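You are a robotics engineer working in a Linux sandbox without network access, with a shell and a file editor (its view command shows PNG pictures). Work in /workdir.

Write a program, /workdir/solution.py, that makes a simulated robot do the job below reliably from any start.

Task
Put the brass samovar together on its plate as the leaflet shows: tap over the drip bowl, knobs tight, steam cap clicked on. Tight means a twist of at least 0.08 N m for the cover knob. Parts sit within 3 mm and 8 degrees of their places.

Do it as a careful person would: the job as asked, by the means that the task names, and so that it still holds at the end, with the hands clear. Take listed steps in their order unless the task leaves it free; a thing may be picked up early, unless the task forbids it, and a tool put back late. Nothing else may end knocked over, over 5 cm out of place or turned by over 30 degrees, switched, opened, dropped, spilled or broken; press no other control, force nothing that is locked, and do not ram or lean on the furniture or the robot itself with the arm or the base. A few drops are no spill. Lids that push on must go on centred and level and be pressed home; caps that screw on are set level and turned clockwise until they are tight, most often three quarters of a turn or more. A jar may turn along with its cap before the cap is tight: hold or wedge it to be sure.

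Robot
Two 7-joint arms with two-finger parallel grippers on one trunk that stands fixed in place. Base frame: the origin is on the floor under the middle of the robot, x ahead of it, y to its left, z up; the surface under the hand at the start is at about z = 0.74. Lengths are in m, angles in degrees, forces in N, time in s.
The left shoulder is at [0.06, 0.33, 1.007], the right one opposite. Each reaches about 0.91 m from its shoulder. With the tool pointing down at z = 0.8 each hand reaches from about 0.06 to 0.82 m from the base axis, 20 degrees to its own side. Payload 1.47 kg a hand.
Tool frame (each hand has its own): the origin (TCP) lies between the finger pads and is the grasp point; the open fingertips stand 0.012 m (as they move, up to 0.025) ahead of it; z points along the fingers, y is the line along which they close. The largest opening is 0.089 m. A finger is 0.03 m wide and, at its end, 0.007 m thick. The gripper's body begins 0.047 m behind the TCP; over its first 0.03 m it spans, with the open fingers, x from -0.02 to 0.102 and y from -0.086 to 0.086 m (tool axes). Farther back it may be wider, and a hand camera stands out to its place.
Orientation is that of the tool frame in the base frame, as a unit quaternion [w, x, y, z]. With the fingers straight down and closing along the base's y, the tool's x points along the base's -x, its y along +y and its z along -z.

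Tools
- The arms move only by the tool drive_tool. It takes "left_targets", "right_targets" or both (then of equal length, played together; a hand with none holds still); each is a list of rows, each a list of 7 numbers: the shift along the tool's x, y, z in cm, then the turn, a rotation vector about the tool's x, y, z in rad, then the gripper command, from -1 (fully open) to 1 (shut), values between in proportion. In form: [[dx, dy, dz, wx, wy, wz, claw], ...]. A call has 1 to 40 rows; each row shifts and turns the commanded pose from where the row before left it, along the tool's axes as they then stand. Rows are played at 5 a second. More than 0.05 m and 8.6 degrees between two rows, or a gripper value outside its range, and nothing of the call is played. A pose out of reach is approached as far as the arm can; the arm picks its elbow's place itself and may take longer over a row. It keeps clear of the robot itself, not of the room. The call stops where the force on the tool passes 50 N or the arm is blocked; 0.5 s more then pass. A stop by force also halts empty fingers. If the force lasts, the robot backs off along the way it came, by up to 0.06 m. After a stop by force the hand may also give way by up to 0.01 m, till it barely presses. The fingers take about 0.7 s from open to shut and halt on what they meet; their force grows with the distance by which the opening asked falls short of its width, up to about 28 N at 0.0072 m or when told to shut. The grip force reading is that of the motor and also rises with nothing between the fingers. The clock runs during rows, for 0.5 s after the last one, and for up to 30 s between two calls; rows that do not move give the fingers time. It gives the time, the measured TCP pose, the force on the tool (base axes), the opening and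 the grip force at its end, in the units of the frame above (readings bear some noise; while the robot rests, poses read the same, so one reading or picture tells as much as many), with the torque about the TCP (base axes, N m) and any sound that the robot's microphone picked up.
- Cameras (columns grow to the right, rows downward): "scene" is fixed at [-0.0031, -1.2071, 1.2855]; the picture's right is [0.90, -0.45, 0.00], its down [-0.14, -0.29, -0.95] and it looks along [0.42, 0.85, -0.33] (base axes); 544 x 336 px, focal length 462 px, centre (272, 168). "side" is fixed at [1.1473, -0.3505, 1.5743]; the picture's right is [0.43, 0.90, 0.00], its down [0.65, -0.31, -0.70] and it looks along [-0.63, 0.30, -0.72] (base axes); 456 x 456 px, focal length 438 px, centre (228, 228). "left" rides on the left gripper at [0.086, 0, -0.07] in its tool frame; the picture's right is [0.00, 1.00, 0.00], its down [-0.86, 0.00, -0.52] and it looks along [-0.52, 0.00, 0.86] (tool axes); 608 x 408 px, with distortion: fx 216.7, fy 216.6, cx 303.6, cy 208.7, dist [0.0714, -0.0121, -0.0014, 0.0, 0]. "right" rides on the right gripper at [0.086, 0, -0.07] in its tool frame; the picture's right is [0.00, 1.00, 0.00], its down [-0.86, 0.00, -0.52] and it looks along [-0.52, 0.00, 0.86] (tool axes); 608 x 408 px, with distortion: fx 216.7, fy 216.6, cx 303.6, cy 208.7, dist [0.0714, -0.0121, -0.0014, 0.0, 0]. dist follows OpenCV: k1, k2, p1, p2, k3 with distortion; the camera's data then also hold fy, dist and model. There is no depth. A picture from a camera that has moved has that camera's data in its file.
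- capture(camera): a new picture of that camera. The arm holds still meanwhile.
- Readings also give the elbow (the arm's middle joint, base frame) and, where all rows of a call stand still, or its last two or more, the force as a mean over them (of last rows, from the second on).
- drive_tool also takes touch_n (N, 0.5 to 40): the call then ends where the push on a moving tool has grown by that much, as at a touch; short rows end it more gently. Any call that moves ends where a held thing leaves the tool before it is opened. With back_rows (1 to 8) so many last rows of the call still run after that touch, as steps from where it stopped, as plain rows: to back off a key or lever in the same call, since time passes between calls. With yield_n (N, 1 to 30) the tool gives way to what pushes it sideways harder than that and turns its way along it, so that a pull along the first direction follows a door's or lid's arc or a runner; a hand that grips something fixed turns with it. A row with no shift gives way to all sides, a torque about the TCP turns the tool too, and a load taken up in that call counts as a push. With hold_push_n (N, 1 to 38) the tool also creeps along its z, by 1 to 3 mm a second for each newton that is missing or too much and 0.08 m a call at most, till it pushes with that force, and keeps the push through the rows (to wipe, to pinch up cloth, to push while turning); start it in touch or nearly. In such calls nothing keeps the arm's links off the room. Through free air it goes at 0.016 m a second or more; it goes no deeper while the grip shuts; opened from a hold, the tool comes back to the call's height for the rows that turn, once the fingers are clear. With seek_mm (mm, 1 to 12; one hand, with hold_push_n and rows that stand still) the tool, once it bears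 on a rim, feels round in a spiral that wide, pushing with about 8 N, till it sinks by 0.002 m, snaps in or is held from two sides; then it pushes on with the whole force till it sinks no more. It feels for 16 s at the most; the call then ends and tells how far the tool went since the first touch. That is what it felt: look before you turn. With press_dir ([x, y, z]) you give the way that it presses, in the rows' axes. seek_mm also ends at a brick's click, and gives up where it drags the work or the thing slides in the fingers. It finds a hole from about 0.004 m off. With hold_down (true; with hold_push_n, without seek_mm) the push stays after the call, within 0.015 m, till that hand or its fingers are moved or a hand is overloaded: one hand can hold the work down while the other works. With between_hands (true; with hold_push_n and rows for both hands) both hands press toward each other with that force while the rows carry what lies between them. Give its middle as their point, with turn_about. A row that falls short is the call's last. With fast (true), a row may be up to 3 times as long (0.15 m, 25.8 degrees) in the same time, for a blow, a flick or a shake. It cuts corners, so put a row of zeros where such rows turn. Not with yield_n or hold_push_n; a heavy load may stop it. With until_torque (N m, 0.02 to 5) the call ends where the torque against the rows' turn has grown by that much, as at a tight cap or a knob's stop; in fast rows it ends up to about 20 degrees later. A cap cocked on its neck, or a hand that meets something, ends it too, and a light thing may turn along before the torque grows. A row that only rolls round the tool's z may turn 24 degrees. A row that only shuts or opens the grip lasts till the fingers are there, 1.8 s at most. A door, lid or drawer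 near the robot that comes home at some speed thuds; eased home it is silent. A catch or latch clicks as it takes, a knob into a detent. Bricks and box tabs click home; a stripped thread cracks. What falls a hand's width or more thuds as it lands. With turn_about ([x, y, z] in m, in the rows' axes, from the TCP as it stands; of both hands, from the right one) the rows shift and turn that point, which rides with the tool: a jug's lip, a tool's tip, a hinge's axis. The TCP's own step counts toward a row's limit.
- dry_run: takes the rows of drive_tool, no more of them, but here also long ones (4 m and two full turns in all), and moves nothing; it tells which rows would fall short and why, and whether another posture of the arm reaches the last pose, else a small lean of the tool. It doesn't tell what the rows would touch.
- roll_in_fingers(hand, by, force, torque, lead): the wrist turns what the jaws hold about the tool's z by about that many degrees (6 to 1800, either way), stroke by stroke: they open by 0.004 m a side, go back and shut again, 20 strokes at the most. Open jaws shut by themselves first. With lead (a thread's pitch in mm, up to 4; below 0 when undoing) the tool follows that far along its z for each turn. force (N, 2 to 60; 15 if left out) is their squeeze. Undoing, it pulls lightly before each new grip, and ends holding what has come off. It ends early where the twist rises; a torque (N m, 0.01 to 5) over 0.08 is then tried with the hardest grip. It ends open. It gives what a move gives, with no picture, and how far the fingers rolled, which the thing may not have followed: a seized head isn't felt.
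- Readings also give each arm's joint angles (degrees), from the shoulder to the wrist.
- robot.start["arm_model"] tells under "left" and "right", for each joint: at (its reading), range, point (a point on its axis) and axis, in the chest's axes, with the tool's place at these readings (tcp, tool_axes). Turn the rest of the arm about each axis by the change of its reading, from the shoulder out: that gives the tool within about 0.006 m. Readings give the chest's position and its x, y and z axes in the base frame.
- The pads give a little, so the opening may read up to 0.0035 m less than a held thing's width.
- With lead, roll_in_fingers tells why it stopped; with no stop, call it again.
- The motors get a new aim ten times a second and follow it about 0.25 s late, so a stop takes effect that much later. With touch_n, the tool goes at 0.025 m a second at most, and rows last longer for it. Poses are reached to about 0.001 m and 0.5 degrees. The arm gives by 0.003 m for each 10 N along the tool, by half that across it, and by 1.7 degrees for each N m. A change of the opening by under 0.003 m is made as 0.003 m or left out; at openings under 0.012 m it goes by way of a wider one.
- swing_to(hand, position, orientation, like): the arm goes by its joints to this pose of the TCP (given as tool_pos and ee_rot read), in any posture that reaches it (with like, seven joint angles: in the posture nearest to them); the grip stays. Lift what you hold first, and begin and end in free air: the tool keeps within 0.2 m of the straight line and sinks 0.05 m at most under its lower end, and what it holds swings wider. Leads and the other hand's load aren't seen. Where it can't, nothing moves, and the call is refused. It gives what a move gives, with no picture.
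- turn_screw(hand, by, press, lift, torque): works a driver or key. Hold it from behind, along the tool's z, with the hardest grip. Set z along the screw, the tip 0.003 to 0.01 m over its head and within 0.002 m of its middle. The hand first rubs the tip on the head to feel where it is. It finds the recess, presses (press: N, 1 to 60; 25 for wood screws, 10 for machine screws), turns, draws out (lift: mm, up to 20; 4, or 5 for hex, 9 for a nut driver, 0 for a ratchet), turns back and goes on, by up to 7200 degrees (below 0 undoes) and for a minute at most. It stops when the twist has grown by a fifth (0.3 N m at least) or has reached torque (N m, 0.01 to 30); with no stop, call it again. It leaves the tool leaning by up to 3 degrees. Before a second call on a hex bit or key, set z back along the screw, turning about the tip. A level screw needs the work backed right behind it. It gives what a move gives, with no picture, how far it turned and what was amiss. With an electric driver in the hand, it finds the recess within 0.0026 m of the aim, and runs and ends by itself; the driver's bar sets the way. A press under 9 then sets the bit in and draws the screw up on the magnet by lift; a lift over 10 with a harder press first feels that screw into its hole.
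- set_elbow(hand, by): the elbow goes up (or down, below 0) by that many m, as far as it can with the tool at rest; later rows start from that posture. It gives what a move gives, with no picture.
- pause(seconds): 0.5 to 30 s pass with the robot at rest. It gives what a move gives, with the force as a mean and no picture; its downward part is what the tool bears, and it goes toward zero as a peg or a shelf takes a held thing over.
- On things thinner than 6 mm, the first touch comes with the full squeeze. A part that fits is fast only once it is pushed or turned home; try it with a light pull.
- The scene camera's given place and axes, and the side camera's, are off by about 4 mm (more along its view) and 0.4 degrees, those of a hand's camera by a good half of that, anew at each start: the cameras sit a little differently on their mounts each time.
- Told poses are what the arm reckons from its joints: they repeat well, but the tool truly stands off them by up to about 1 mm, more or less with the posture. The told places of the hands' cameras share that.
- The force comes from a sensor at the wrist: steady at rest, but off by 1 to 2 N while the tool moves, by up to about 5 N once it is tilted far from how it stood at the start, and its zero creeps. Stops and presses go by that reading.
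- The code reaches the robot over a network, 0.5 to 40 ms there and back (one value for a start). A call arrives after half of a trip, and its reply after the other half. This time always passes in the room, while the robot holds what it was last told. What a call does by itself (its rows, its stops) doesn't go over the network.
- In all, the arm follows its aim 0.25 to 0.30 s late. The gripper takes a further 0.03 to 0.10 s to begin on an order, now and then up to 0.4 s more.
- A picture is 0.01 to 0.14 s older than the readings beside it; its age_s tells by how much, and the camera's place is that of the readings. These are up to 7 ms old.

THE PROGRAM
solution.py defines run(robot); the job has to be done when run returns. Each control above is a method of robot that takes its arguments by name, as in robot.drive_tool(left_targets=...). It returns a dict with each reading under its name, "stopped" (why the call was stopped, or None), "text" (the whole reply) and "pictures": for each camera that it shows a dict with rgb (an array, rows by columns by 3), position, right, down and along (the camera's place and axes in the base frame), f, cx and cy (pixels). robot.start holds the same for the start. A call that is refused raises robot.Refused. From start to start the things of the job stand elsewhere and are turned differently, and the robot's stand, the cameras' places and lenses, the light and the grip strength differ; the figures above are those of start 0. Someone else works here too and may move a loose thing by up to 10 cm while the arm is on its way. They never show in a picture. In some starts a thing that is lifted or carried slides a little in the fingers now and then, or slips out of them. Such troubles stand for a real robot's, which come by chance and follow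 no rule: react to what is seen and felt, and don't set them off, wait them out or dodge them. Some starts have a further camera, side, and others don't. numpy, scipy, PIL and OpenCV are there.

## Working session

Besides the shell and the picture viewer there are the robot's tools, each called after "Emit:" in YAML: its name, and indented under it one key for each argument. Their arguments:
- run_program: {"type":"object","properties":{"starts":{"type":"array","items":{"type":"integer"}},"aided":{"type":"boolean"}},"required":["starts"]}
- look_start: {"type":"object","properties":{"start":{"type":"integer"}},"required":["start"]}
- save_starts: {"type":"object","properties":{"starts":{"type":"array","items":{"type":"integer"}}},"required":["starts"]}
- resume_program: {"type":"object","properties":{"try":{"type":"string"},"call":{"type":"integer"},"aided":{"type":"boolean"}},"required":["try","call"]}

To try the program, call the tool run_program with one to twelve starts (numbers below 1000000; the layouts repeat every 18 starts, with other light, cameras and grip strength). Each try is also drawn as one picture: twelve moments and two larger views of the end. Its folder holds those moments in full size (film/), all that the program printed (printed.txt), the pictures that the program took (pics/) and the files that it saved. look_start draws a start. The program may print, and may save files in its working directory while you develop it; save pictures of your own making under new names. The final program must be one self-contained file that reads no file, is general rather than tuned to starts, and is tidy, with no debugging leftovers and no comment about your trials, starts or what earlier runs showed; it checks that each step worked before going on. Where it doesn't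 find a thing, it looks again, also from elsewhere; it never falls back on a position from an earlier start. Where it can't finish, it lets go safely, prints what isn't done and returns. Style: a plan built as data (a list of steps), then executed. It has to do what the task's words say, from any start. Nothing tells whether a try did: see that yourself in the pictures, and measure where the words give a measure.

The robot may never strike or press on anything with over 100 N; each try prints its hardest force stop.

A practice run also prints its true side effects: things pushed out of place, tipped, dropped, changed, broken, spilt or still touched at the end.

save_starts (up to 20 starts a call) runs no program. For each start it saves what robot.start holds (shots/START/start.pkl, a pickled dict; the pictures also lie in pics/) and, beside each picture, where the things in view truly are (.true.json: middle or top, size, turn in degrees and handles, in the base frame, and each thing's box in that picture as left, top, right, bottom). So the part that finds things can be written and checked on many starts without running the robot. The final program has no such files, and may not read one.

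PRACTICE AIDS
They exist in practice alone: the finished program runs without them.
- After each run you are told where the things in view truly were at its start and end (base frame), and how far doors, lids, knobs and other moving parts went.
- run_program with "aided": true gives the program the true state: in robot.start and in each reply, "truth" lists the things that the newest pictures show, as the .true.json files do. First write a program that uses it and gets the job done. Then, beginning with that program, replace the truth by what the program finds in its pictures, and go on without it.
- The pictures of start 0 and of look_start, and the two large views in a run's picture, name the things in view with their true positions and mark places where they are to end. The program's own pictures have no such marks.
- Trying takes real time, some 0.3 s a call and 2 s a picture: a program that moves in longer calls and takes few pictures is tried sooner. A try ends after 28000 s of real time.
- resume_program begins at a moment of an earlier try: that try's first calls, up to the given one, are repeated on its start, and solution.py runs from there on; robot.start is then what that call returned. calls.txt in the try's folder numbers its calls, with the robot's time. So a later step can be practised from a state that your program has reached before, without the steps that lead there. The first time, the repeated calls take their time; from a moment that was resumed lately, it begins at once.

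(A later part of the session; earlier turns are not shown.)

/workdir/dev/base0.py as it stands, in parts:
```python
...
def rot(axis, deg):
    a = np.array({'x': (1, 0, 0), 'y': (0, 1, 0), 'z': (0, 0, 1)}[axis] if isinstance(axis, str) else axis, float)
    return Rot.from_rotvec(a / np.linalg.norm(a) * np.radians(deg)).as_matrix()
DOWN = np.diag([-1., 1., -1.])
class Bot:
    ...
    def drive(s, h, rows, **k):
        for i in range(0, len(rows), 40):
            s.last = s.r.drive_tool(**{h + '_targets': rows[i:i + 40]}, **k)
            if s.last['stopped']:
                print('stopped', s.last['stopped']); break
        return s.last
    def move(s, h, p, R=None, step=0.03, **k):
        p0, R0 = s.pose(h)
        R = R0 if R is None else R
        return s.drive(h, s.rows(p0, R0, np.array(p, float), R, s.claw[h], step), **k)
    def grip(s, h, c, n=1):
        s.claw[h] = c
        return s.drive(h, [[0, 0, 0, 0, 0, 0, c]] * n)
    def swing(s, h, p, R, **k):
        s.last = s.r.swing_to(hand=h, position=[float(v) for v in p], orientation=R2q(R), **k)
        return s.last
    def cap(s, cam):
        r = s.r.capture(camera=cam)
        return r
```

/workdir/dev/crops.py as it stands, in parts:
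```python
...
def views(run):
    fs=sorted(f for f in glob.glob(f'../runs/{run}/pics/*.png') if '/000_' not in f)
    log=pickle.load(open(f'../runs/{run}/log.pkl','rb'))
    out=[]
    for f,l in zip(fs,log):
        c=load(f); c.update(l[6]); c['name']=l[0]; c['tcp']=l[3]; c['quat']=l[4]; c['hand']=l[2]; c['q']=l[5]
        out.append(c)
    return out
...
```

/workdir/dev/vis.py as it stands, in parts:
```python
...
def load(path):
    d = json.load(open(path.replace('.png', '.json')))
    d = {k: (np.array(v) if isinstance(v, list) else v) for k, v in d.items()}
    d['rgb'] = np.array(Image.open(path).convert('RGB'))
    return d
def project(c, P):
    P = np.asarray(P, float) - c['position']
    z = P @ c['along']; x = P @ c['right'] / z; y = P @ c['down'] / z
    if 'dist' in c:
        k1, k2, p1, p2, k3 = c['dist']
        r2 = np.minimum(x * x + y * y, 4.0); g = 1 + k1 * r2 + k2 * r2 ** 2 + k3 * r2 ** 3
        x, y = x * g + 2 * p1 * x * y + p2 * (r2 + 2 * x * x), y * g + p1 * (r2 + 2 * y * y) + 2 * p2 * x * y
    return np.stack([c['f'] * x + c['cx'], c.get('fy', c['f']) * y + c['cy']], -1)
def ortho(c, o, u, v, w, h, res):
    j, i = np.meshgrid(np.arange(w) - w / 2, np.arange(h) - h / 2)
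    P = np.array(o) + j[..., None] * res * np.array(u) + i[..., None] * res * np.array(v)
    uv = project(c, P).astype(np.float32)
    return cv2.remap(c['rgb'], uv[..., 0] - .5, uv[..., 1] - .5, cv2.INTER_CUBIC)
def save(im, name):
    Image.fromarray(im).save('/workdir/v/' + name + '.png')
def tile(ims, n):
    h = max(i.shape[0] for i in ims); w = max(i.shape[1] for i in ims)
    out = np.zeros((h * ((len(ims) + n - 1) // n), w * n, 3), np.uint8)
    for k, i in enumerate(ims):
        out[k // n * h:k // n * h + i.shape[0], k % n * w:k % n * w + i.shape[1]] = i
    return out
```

View /workdir/v/c1.png

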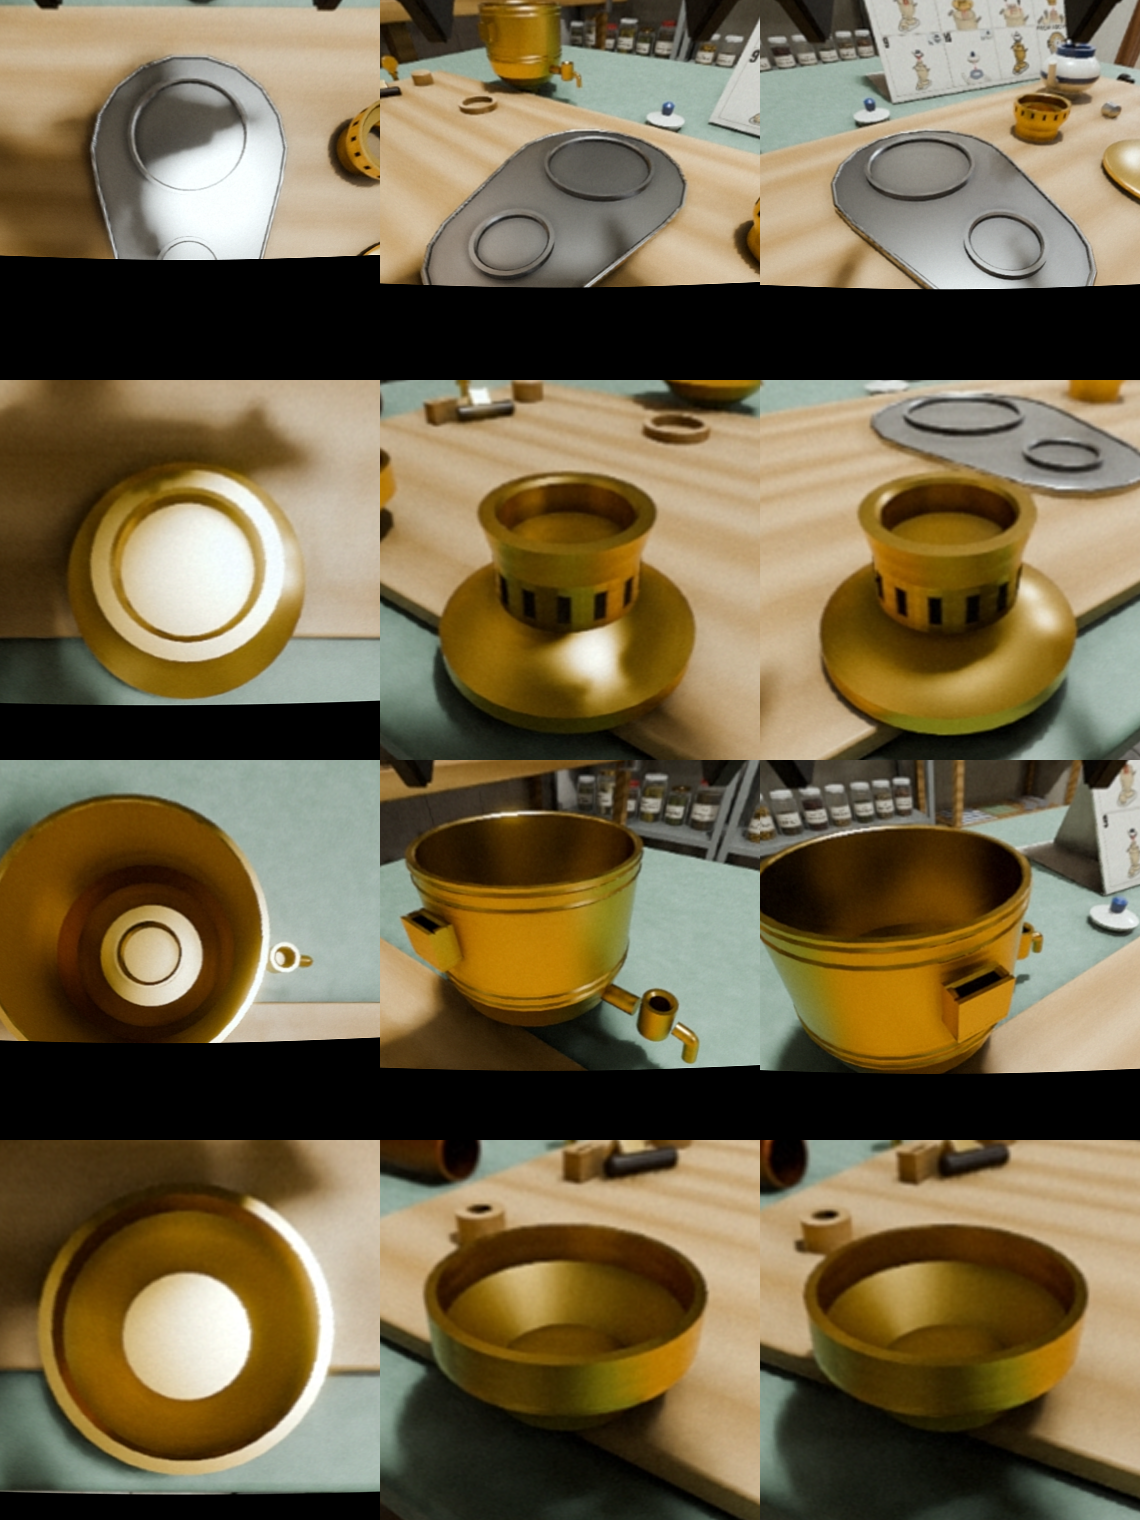

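View /workdir/v/c2.png

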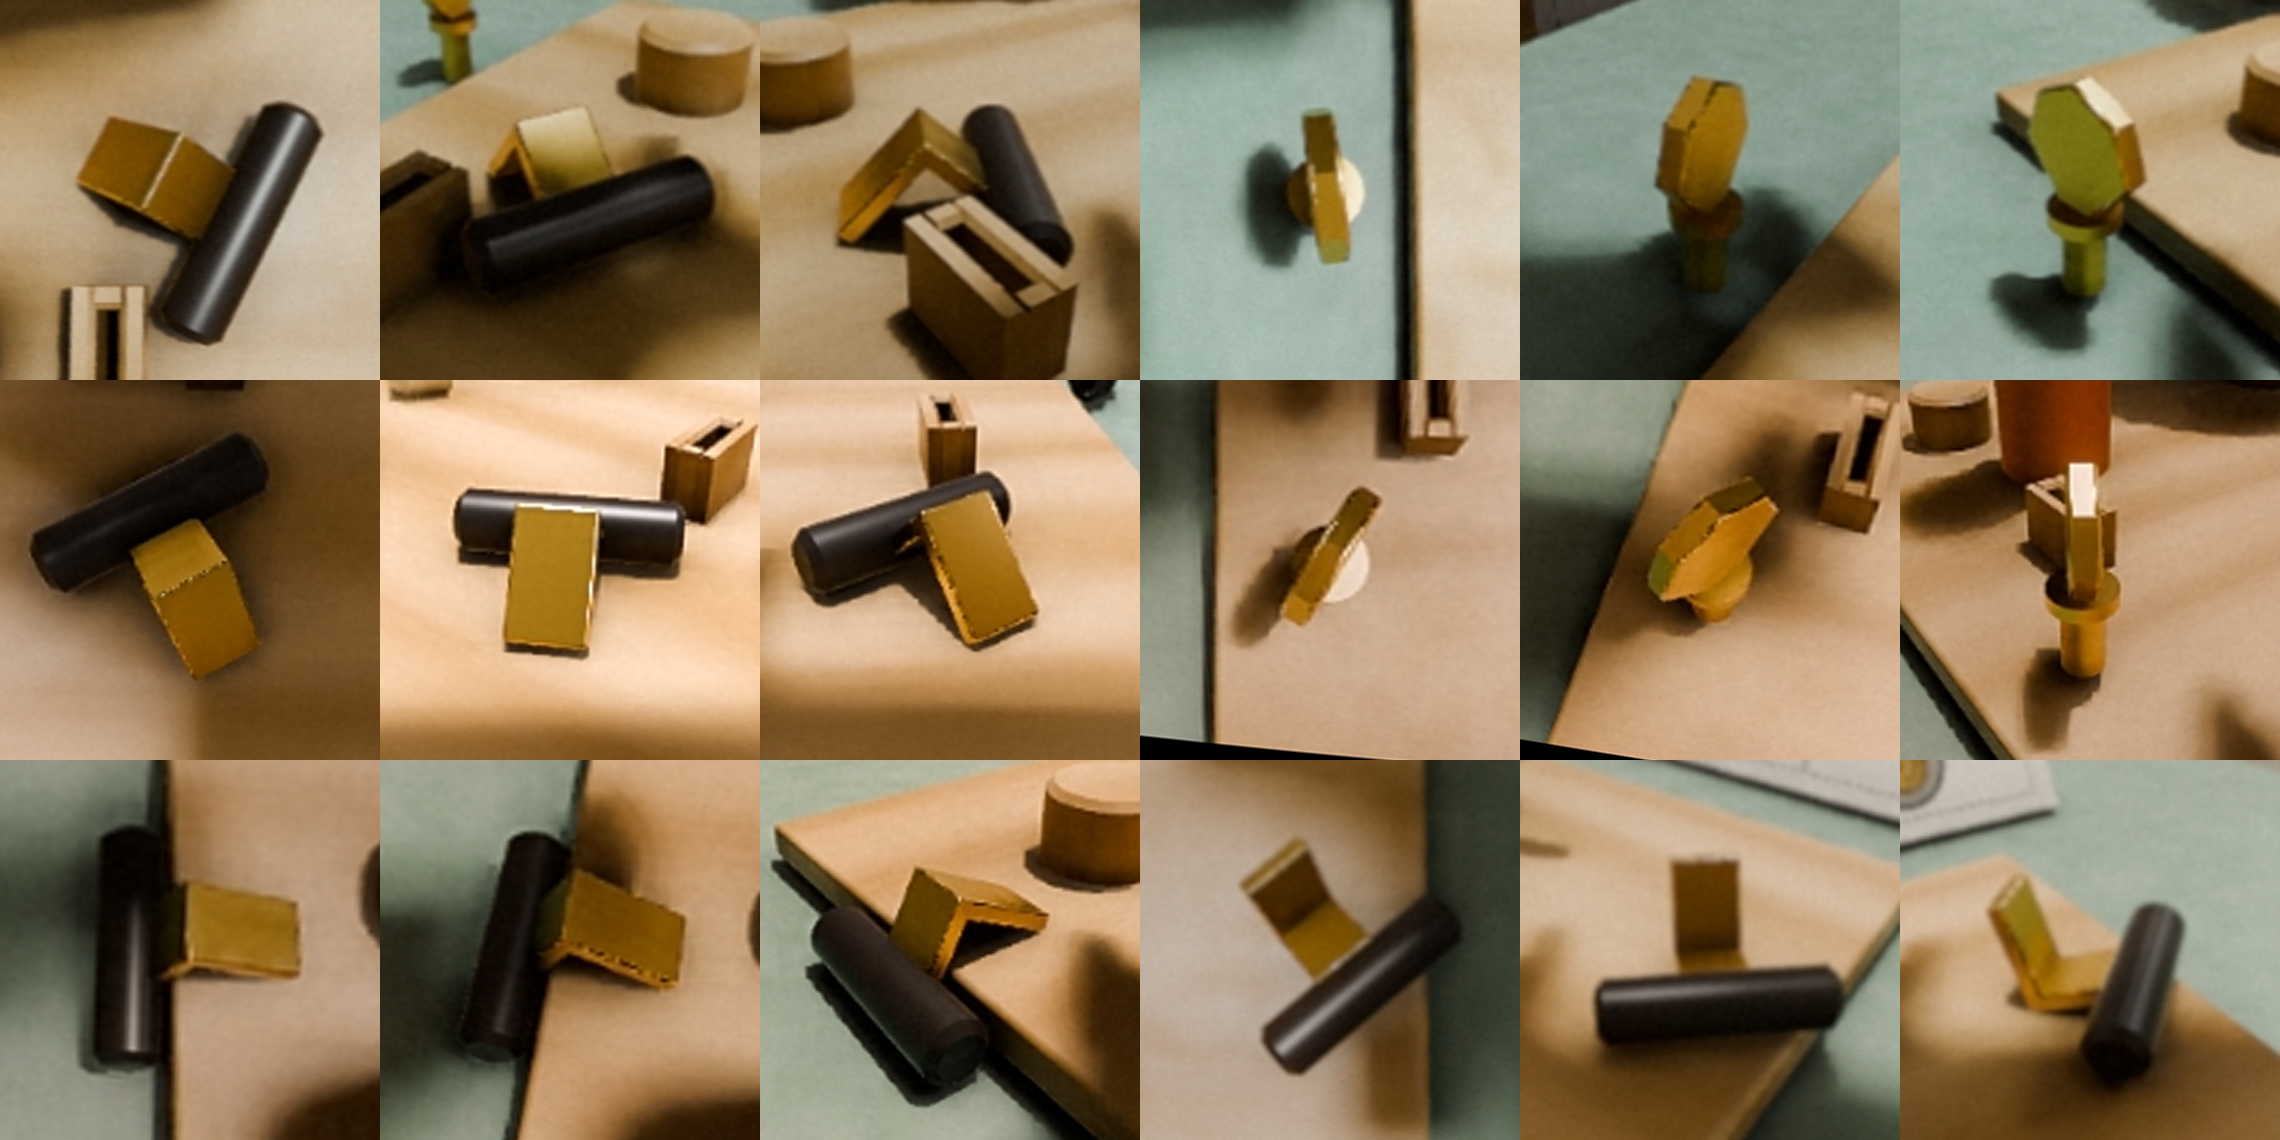

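View /workdir/v/c3.png

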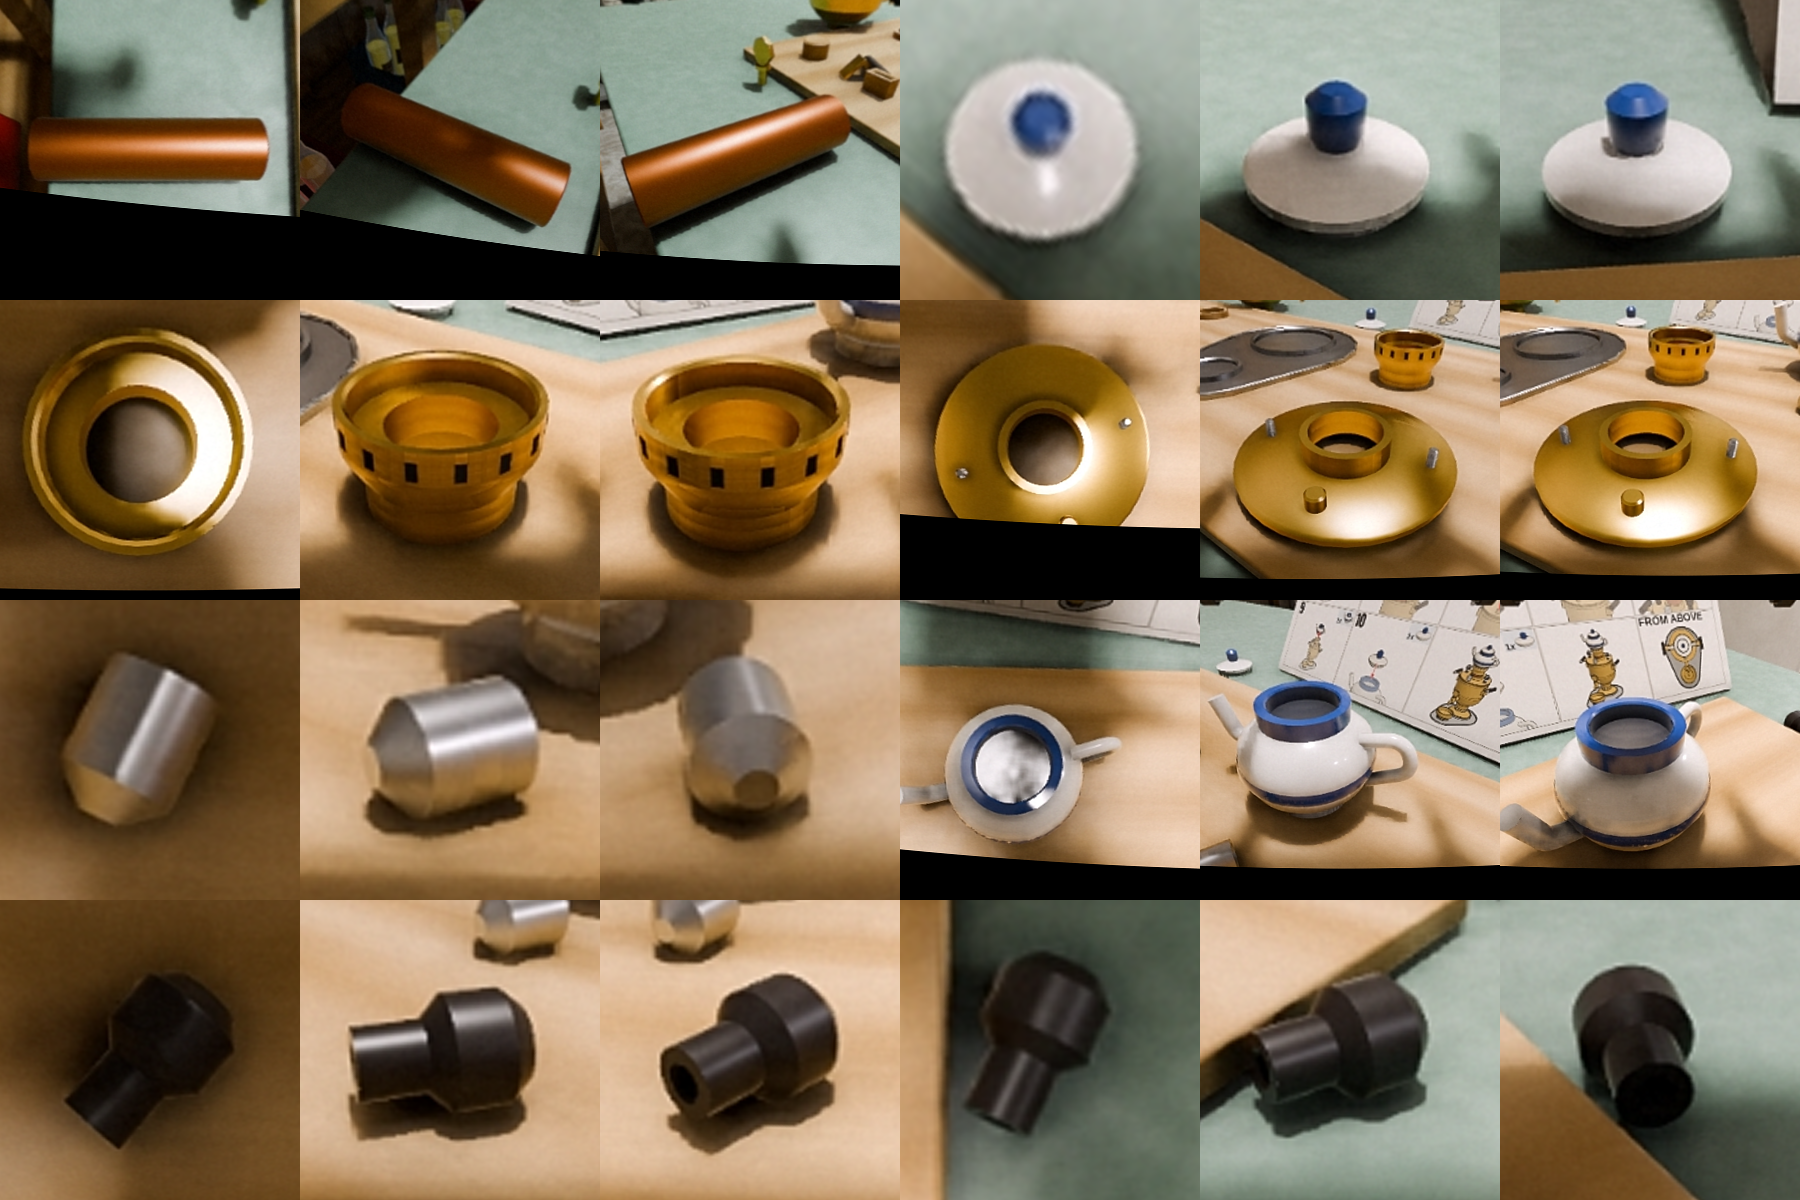

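```bash
cd /workdir/dev; python3 - <<'E'
from vis import *
ims=[]
for s in range(18):
    i=load(f'../shots/{s}/pics/000_side.png')['rgb'][60:420].copy()
    cv2.putText(i,str(s),(5,25),0,.9,(255,0,0),2); ims.append(i)
save(tile(ims[:9],3),'a1');save(tile(ims[9:],3),'a2')
for s in range(18):
    print(s,[load(f'../shots/{s}/pics/000_{c}.png')['position'].tolist() for c in ('scene','side')],[(lambda c:(c['f'],c['fy'],c['cx'],c['cy'],c['dist'].tolist(),c['rgb'].shape))(load(f'../shots/{s}/pics/000_{c}.png')) for c in ('left',)])
E
```

```text
0 [[-0.0031, -1.2071, 1.2855], [1.1473, -0.3505, 1.5743]] [(216.7, 216.6, 303.6, 208.7, [0.0714, -0.0121, -0.0014, 0.0, 0.0], (408, 608, 3))]
1 [[-0.0476, -1.1435, 1.1174], [1.0559, -0.3497, 1.6163]] [(216.7, 216.6, 303.6, 208.7, [0.0714, -0.0121, -0.0014, 0.0, 0.0], (408, 608, 3))]
2 [[0.3677, -0.9596, 1.245], [0.9974, -0.5444, 1.6896]] [(216.7, 216.6, 303.6, 208.7, [0.0714, -0.0121, -0.0014, 0.0, 0.0], (408, 608, 3))]
3 [[0.0956, -0.7435, 1.1831], [1.0475, 0.8631, 1.4254]] [(216.7, 216.6, 303.6, 208.7, [0.0714, -0.0121, -0.0014, 0.0, 0.0], (408, 608, 3))]
4 [[0.0399, 0.7272, 1.2211], [0.951, -0.5192, 1.7361]] [(216.7, 216.6, 303.6, 208.7, [0.0714, -0.0121, -0.0014, 0.0, 0.0], (408, 608, 3))]
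5 [[0.1506, -0.8095, 1.3003], [1.1519, -0.4316, 1.5106]] [(216.7, 216.6, 303.6, 208.7, [0.0714, -0.0121, -0.0014, 0.0, 0.0], (408, 608, 3))]
6 [[0.062, -0.779, 1.2532], [1.0439, -0.3887, 1.482]] [(216.7, 216.6, 303.6, 208.7, [0.0714, -0.0121, -0.0014, 0.0, 0.0], (408, 608, 3))]
7 [[-0.0587, -0.869, 1.1159], [0.7379, -0.7622, 1.5941]] [(216.7, 216.6, 303.6, 208.7, [0.0714, -0.0121, -0.0014, 0.0, 0.0], (408, 608, 3))]
8 [[0.0003, -0.7639, 1.171], [1.0789, -0.4314, 1.6552]] [(216.7, 216.6, 303.6, 208.7, [0.0714, -0.0121, -0.0014, 0.0, 0.0], (408, 608, 3))]
9 [[0.4373, -0.8345, 1.2108], [0.9737, -0.5066, 1.5893]] [(216.7, 216.6, 303.6, 208.7, [0.0714, -0.0121, -0.0014, 0.0, 0.0], (408, 608, 3))]
10 [[-0.0521, -0.8271, 1.1047], [0.9359, 0.4816, 1.7312]] [(216.7, 216.6, 303.6, 208.7, [0.0714, -0.0121, -0.0014, 0.0, 0.0], (408, 608, 3))]
11 [[-0.0469, -1.2313, 1.3748], [0.1072, 0.7146, 1.4737]] [(216.7, 216.6, 303.6, 208.7, [0.0714, -0.0121, -0.0014, 0.0, 0.0], (408, 608, 3))]
12 [[0.2578, -0.9942, 1.0916], [0.8585, -0.4299, 1.7129]] [(216.7, 216.6, 303.6, 208.7, [0.0714, -0.0121, -0.0014, 0.0, 0.0], (408, 608, 3))]
13 [[0.1574, -0.8737, 1.3126], [0.8825, 0.4401, 1.6157]] [(216.7, 216.6, 303.6, 208.7, [0.0714, -0.0121, -0.0014, 0.0, 0.0], (408, 608, 3))]
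14 [[0.0379, -0.8409, 1.1165], [1.0585, -0.2385, 1.5992]] [(216.7, 216.6, 303.6, 208.7, [0.0714, -0.0121, -0.0014, 0.0, 0.0], (408, 608, 3))]
15 [[0.3334, -0.9029, 1.0821], [0.9375, -0.4955, 1.6301]] [(216.7, 216.6, 303.6, 208.7, [0.0714, -0.0121, -0.0014, 0.0, 0.0], (408, 608, 3))]
16 [[0.0199, -0.9239, 1.228], [1.141, -0.7509, 1.8821]] [(216.7, 216.6, 303.6, 208.7, [0.0714, -0.0121, -0.0014, 0.0, 0.0], (408, 608, 3))]
17 [[0.3004, -0.8661, 1.311], [1.3285, -0.4367, 1.4761]] [(216.7, 216.6, 303.6, 208.7, [0.0714, -0.0121, -0.0014, 0.0, 0.0], (408, 608, 3))]
```

View /workdir/v/a1.png

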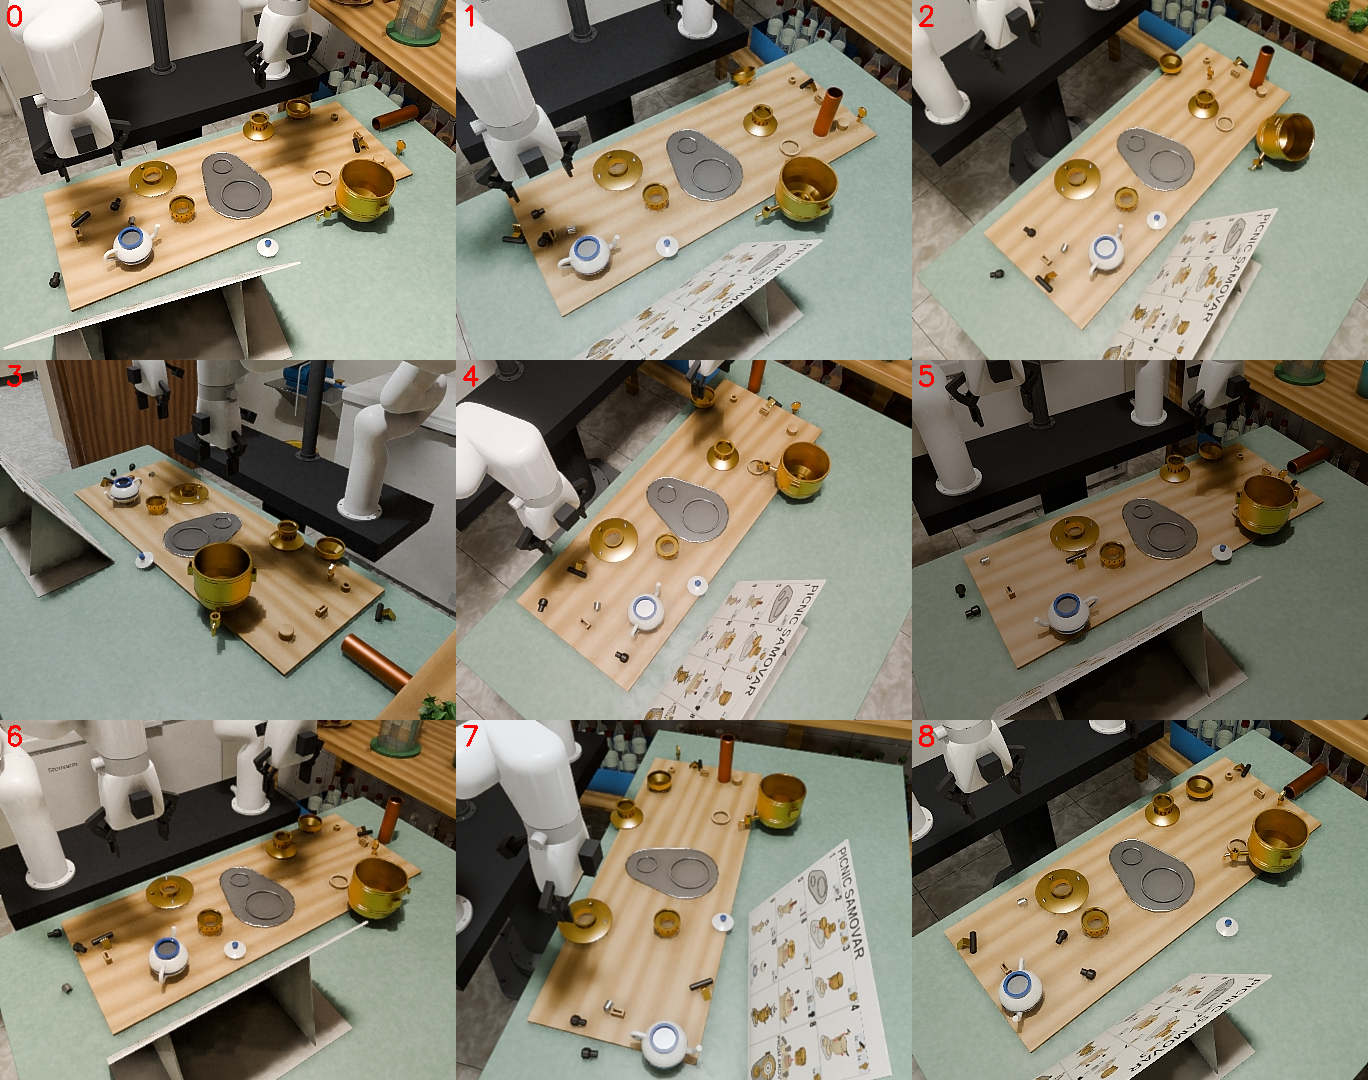

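View /workdir/v/a2.png

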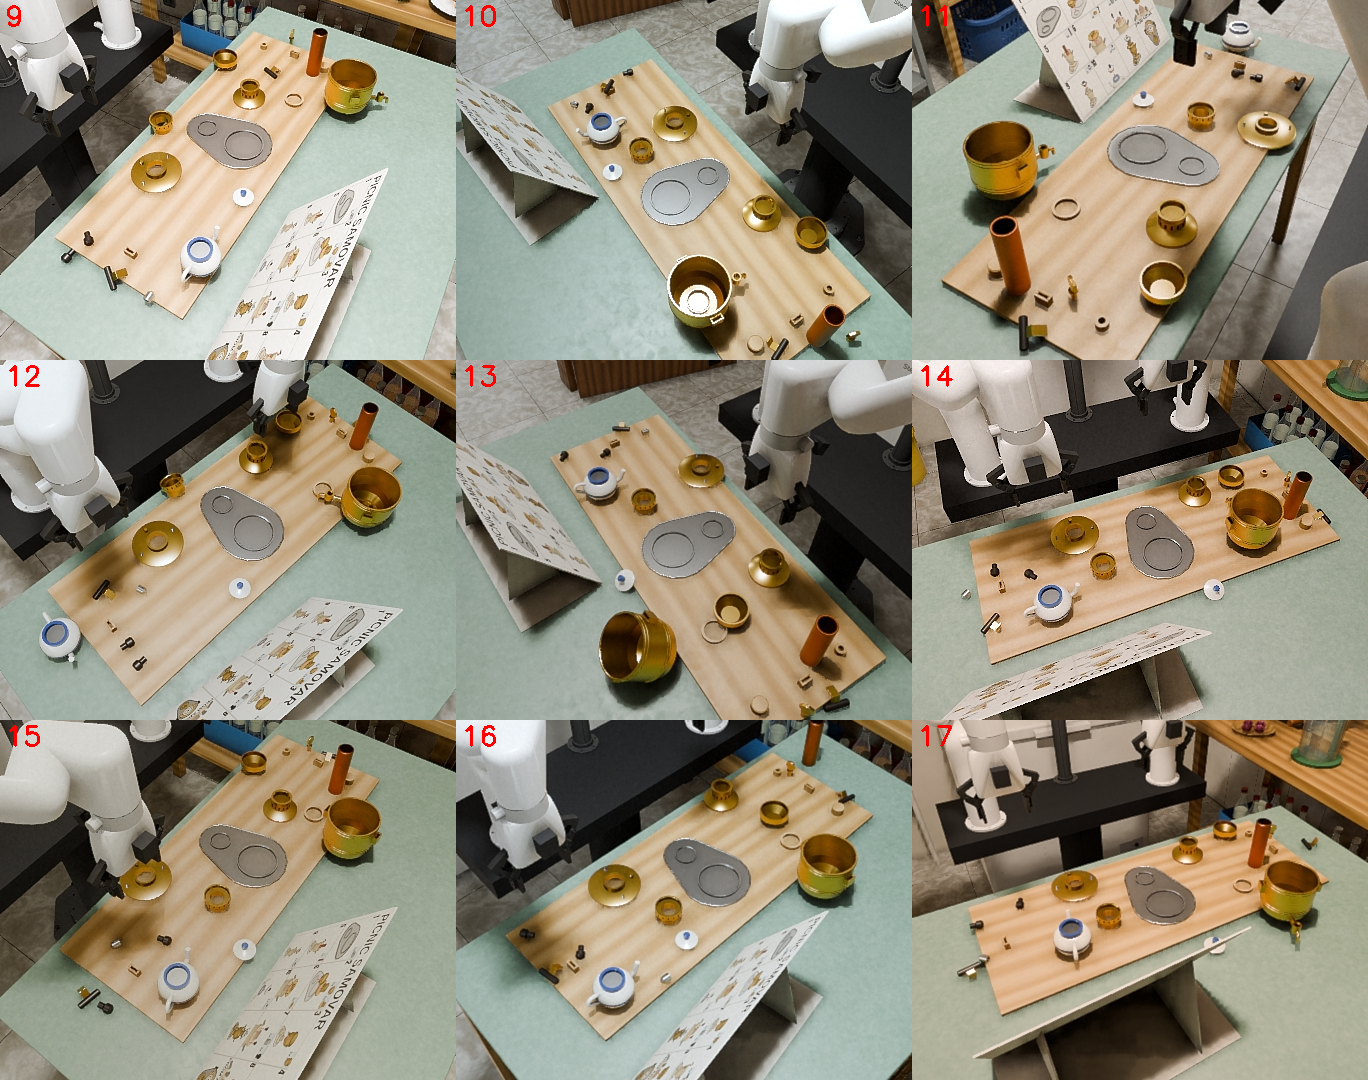

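```bash
cd /workdir/dev && cat > e3.py <<'E'
def run(robot):
    b = Bot(robot)
    log = []
    def shot(h, name):
        r = b.cap(h)
        log.append((name, b.last['clock'], h, b.last[h + '_tool_pos'], b.last[h + '_ee_rot'], b.last[h + '_joint angles'], {k: v for k, v in r['pictures'][h].items() if k != 'rgb'}, {k: v for k, v in b.last.items() if k not in ('pictures', 'truth', 'text')}))
    b.move('right', [0.40, -0.40, 1.05], DOWN)
    b.move('left', [0.45, 0.12, 0.98], DOWN)
    # right hand looks along +y at the left hand
    R = rot('z', 90) @ rot('y', -70) @ DOWN
    r = b.move('right', [0.45, -0.12, 1.14], R)
    print(r['text'])
    for yaw in (0, -90, 90):
        b.move('left', [0.45, 0.12, 0.98], rot('z', yaw) @ DOWN) if yaw != 90 else (b.move('left', [0.45, 0.12, 0.98], DOWN), b.move('left', [0.45, 0.12, 0.98], rot('z', 90) @ DOWN))
        print(yaw, b.last['left_joint angles'], b.last['left_ee_rot'], b.last['stopped'])
        for c in ((-1, 0, 0.5, 1) if yaw == -90 else (-1,)):
            r = b.grip('left', c); print(c, r['left_finger_gap'], r['left_grasp_force'], r['clock'])
            shot('right', f'hand{yaw}_{c}')
            if yaw == -90: shot('left', f'own{c}')
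        b.grip('left', -1)
    b.move('left', [0.45, 0.12, 0.98], DOWN)
    for c in (-0.8, -0.6, -0.4, -0.2, 0.2, 0.4, 0.6, 0.7, 0.8, 0.9, -1):
        r = b.grip('left', c); print(c, r['left_finger_gap'], r['left_grasp_force'], r['clock'])
    # do calls start from the measured or the commanded pose?
    for i in range(6):
        r = b.drive('left', [[0.03, 0, 0, 0, 0, 0, -1]]); print(r['left_tool_pos'], r['left_ee_rot'], r['clock'])
    for step in (0.045, 0.02, 0.005):
        r = b.move('left', [0.45, 0.25, 0.98], DOWN, step); print(step, r['left_tool_pos'], r['left_ee_rot'], r['clock'])
        r = b.drive('left', [[0, 0, 0, 0, 0, 0, -1]] * 2); print('   ', r['left_tool_pos'], r['left_ee_rot'], r['clock'])
        r = b.move('left', [0.45, 0.12, 0.98], DOWN, step); print(step, r['left_tool_pos'], r['left_ee_rot'], r['clock'])
        r = robot.pause(seconds=1); b.last = r; print('   ', r['left_tool_pos'], r['left_ee_rot'], r['clock'])
    t = time.time()
    r = robot.dry_run(left_targets=[[-20, 0, 0, 0, 0, 0, -1], [-30, 0, 0, 0, 0, 0, -1], [30, 0, 0, 0, 0, 0, -1], [0, 0, 0, 0, 0, 3, -1], [0, 0, 0, 0, 0, 3, -1]])
    print(time.time() - t, {k: v for k, v in r.items() if k not in ('truth', 'pictures')})
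    r = robot.dry_run(left_targets=[[-5, 0, 0, 0, 0, 0, -1]])
    print(time.time() - t, {k: v for k, v in r.items() if k not in ('truth', 'pictures')})
    b.move('right', [0.35, -0.40, 1.1], DOWN)
    for like in ([20, 0, 0, 100, 0, 80, -150], [20, 0, 0, 100, 0, 80, 150], [-40, 30, 60, 100, -30, 80, -150]):
        t = time.time()
        try:
            r = b.swing('left', [0.45, 0.2, 1.0], DOWN, like=like); print(time.time() - t, r['clock'], r['left_joint angles'], r['left_tool_pos'], r['text'][-300:])
            r = b.move('left', [0.45, 0.2, 0.95], DOWN); print(r['left_joint angles'])
            r = b.move('left', [0.6, 0.2, 0.95], DOWN); print(r['left_joint angles'])
        except robot.Refused as e:
            print('refused', e)
    r = b.move('left', [0.45, 0.4, 1.05], rot('z', 70) @ rot('y', -40) @ DOWN); shot('left', 'counter')
    r = b.move('left', [0.55, 0.35, 1.1], rot('z', 80) @ rot('y', -40) @ DOWN); shot('left', 'counter')
    r = b.move('left', [0.35, 0.35, 1.15], rot('z', 90) @ rot('y', -45) @ DOWN); shot('left', 'counter')
    t = time.time(); a = np.random.rand(600, 600)
    for i in range(20): np.sin(a) @ a
    import os
    print('bench', time.time() - t, os.cpu_count(), os.getcwd())
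    pickle.dump(log, open('log.pkl', 'wb'))
E
cat base0.py e3.py > ../solution.py; python3 -c "
import numpy as np,time
t = time.time(); a = np.random.rand(600, 600)
for i in range(20): np.sin(a) @ a
print(time.time()-t)"; which gcc cc g++ clang
```

```text
0.3989987373352051which: no gcc in (/usr/local/sbin:/usr/local/bin:/usr/sbin:/usr/bin:/sbin:/bin)
which: no cc in (/usr/local/sbin:/usr/local/bin:/usr/sbin:/usr/bin:/sbin:/bin)
which: no g++ in (/usr/local/sbin:/usr/local/bin:/usr/sbin:/usr/bin:/sbin:/bin)
which: no clang in (/usr/local/sbin:/usr/local/bin:/usr/sbin:/usr/bin:/sbin:/bin)
```

Emit:
run_program:
  starts: [0]

```text
start 0: the program ran to its end; ended at 109 s after 74 calls; force stops 0; side effects: none; picture: runs/005_start0/film.png
truly, at the start (base frame, m): keyhole plate middle [0.483, -0.02, 0.757], turned -90.0 degrees; samovar foot middle [0.333, 0.134, 0.777], turned -172.0 degrees; drip bowl middle [0.32, 0.271, 0.769], turned -13.0 degrees; samovar tank middle [0.684, 0.185, 0.802], turned -3.0 degrees; tap lever middle [0.569, 0.44, 0.765], turned -173.0 degrees; fire tube middle [0.458, 0.52, 0.76], turned 0.0 degrees; tank cover middle [0.385, -0.198, 0.763], turned -73.0 degrees; side handle middle [0.512, 0.356, 0.757], turned -117.0 degrees; side handle middle [0.426, -0.397, 0.757], turned 28.0 degrees; chimney crown middle [0.52, -0.17, 0.77], turned -90.0 degrees; little teapot middle [0.58, -0.305, 0.786], turned -80.0 degrees; little teapot top middle [0.686, -0.032, 0.755], turned -158.0 degrees; cover knob middle [0.431, -0.306, 0.762], turned 139.0 degrees; cover knob middle [0.566, -0.475, 0.75], turned -114.0 degrees; steam cap middle [0.493, -0.285, 0.76], turned 153.0 degrees; samovar leaflet middle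 [0.791, -0.3, 0.873], turned -98.0 degrees
truly, at the end (base frame, m): keyhole plate middle [0.483, -0.02, 0.757], turned -90.0 degrees; samovar foot middle [0.333, 0.134, 0.777], turned -172.0 degrees; drip bowl middle [0.32, 0.271, 0.769], turned -13.0 degrees; samovar tank middle [0.684, 0.185, 0.802], turned -3.0 degrees; tap lever middle [0.569, 0.44, 0.765], turned -173.0 degrees; fire tube middle [0.458, 0.52, 0.76], turned 0.0 degrees; tank cover middle [0.385, -0.198, 0.763], turned -73.0 degrees; side handle middle [0.512, 0.356, 0.757], turned -117.0 degrees; side handle middle [0.426, -0.397, 0.757], turned 28.0 degrees; chimney crown middle [0.52, -0.17, 0.77], turned -90.0 degrees; little teapot middle [0.58, -0.305, 0.786], turned -80.0 degrees; little teapot top middle [0.686, -0.032, 0.755], turned -158.0 degrees; cover knob middle [0.431, -0.306, 0.762], turned 139.0 degrees; cover knob middle [0.566, -0.475, 0.75], turned -114.0 degrees; steam cap middle [0.493, -0.285, 0.76], turned 153.0 degrees; churn crank middle [0.222, 0.63, 1.026], turned to 7.7 degrees (shut 0.0, open 360.0)
truly, parts that move: churn crank turns from 0 (shut) to 360 (open) degrees: 7.7 at the start, 7.7 to 7.7 on the way, 7.7 at the end
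04, 0.25, 0.9796] [0.002, 0.0, 1.0, 0.0] 54.1
    [0.4503, 0.25, 0.9796] [0.002, 0.001, 1.0, -0.001] 55.1
0.02 [0.4502, 0.1196, 0.9801] [-0.001, 0.001, 1.0, -0.001] 57.0
    [0.45, 0.1201, 0.9802] [-0.001, 0.001, 1.0, -0.003] 58.6
0.005 [0.4501, 0.25, 0.9805] [-0.002, 0.001, 1.0, 0.003] 64.3
    [0.4502, 0.2501, 0.9804] [-0.002, 0.001, 1.0, 0.003] 65.3
0.005 [0.4503, 0.1201, 0.98] [0.001, 0.001, 1.0, 0.002] 71.3
    [0.4502, 0.1203, 0.9801] [0.001, 0.001, 1.0, 0.001] 72.8
1.0985610485076904 {'stopped': None, 'text': 'left hand would fall short: row 2, 3, 4, 5 (row 2: joint 1 at its end (1 is at the shoulder); short by 0.247 m and 0.0 degrees; another posture of the arm reaches the last pose)', 'left hand would fall short': 'row 2, 3, 4, 5 (row 2: joint 1 at its end (1 is at the shoulder); short by 0.247 m and 0.0 degrees; another posture of the arm reaches the last pose)'}
1.2526049613952637 {'stopped': None, 'text': 'every row is in reach', 'every row is in reach': ''}
5.677585124969482 79.4 [44.3, -13.4, -23.9, 124.3, -5.6, 68.2, -156.9] [0.4505, 0.2006, 0.9998] , -0.1, 0.0]
right_moment: [0.02, 0.0, 0.0]
right_finger_gap: 0.0889
right_grasp_force: 0.0
right_joint angles: [-70.4, -46.7, 34.5, 124.1, 24.2, 96.2, 137.7]
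right_elbow: [0.0271, -0.1472, 1.2401]
chest position: [0.0, -0.0001, 1.0069]
chest axes: [[1.0, 0.0, 0.0], [0.0, 1.0, 0.0], [0.0, 0.0, 1.0]]
[44.1, -11.1, -24.2, 130.7, -5.6, 59.6, -156.9]
[36.2, 18.7, -26.3, 97.8, 9.3, 65.5, -172.8]
12.986031532287598 89.7 [-54.5, -30.5, 61.3, 123.2, 27.6, 74.5, 175.1] [0.4495, 0.1999, 0.9998] , 0.1, 0.0]
right_moment: [-0.01, 0.0, 0.0]
right_finger_gap: 0.0889
right_grasp_force: 0.0
right_joint angles: [-70.4, -46.6, 34.6, 124.1, 24.2, 96.1, 137.7]
right_elbow: [0.0271, -0.1472, 1.2401]
chest position: [0.0, -0.0001, 1.0069]
chest axes: [[1.0, 0.0, 0.0], [0.0, 1.0, 0.0], [0.0, 0.0, 1.0]]
[-61.4, -34.8, 69.3, 128.4, 34.9, 69.5, 170.1]
[-109.6, -42.2, 103.3, 95.2, 41.8, 77.1, 166.9]
9.958999872207642 99.7 [-3.0, -13.1, 19.7, 124.3, 4.8, 68.2, -165.4] [0.45, 0.1994, 1.0] -0.1, 0.0]
right_moment: [0.01, -0.01, 0.0]
right_finger_gap: 0.0889
right_grasp_force: 0.1
right_joint angles: [-70.4, -46.6, 34.5, 124.1, 24.2, 96.1, 137.7]
right_elbow: [0.0271, -0.1472, 1.2401]
chest position: [0.0, -0.0001, 1.0069]
chest axes: [[1.0, 0.0, 0.0], [0.0, 1.0, 0.0], [0.0, 0.0, 1.0]]
[-2.6, -10.5, 19.9, 130.4, 4.2, 59.7, -165.0]
[-2.4, 18.0, 18.4, 97.6, -6.1, 65.5, -162.3]
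bench 0.2014322280883789 2 /workdir/runs/005_start0
```

```bash
cd /workdir; sed -n 21,58p runs/005_start0/printed.txt; cd dev; python3 - <<'E'
from crops import *
V=views('005_start0')
print([c['name'] for c in V])
ims=[]
for c in V:
    if c['name'].startswith('hand'):
        ims.append(ortho(c,[.45,.12,1.06],[1,0,0],[0,0,-1],520,560,.0005))
for i in ims:
    for k in range(0,560,20): i[k,::4]=(255,0,0) if (k-440)%100 else (0,255,255)
    for k in range(0,520,20): i[::4,k]=(255,0,0) if (k-260)%100 else (0,255,255)
save(tile(ims,3),'h1')
save(tile([c['rgb'] for c in V if c['name'].startswith('own') or c['name']=='counter'],3),'h2')
print(V[0]['position'])
E
```

```text
0 [12.4, -5.6, 15.4, 120.9, 1.7, 64.5, -153.1] [0.0, 0.001, 1.0, 0.0] None
-1 0.0889 0.0 8.3
-90 [156.4, -104.8, -43.6, 112.8, -86.7, 137.7, -175.5] [0.002, 0.642, 0.767, -0.004] None
-1 0.0889 0.0 14.8
0 0.0445 0.1 16.2
0.5 0.0222 0.1 17.5
1 0.0 19.9 18.8
90 [141.7, -86.4, -58.7, 113.7, -72.8, 116.7, -9.2] [-0.001, 0.709, -0.705, 0.0] None
-1 0.0889 0.1 27.1
-0.8 0.08 0.1 32.1
-0.6 0.071 0.1 33.0
-0.4 0.062 0.0 34.0
-0.2 0.0526 0.0 35.0
0.2 0.0359 0.0 36.0
0.4 0.0269 0.1 36.9
0.6 0.0179 0.1 37.9
0.7 0.0129 0.0 38.9
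0.8 0.0082 0.0 39.8
0.9 0.0043 0.0 41.1
-1 0.0889 0.1 42.5
[0.4498, 0.1205, 0.981] [0.0, 0.003, 1.0, -0.004] 43.3
[0.4499, 0.1205, 0.981] [0.0, 0.003, 1.0, -0.004] 44.1
[0.4489, 0.1208, 0.9811] [0.0, 0.003, 1.0, -0.004] 44.8
[0.4489, 0.1207, 0.9811] [0.0, 0.003, 1.0, -0.004] 45.6
[0.4484, 0.1198, 0.9812] [0.0, 0.003, 1.0, -0.004] 46.4
[0.4484, 0.1198, 0.9812] [0.0, 0.003, 1.0, -0.004] 47.1
0.045 [0.4483, 0.2509, 0.9796] [-0.001, -0.001, 1.0, 0.0] 48.3
    [0.4492, 0.2504, 0.9797] [-0.002, -0.002, 1.0, 0.002] 49.3
0.045 [0.4495, 0.1193, 0.9803] [0.002, 0.0, 1.0, 0.002] 50.6
    [0.4497, 0.1197, 0.9802] [0.002, -0.001, 1.0, 0.001] 52.1
0.02 [0.4504, 0.25, 0.9796] [0.002, 0.0, 1.0, 0.0] 54.1
    [0.4503, 0.25, 0.9796] [0.002, 0.001, 1.0, -0.001] 55.1
0.02 [0.4502, 0.1196, 0.9801] [-0.001, 0.001, 1.0, -0.001] 57.0
    [0.45, 0.1201, 0.9802] [-0.001, 0.001, 1.0, -0.003] 58.6
0.005 [0.4501, 0.25, 0.9805] [-0.002, 0.001, 1.0, 0.003] 64.3
    [0.4502, 0.2501, 0.9804] [-0.002, 0.001, 1.0, 0.003] 65.3
0.005 [0.4503, 0.1201, 0.98] [0.001, 0.001, 1.0, 0.002] 71.3
    [0.4502, 0.1203, 0.9801] [0.001, 0.001, 1.0, 0.001] 72.8
['hand0_-1', 'hand-90_-1', 'own-1', 'hand-90_0', 'own0', 'hand-90_0.5', 'own0.5', 'hand-90_1', 'own1', 'hand90_-1', 'counter', 'counter', 'counter']
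[ 0.4487 -0.2152  1.0826]
```

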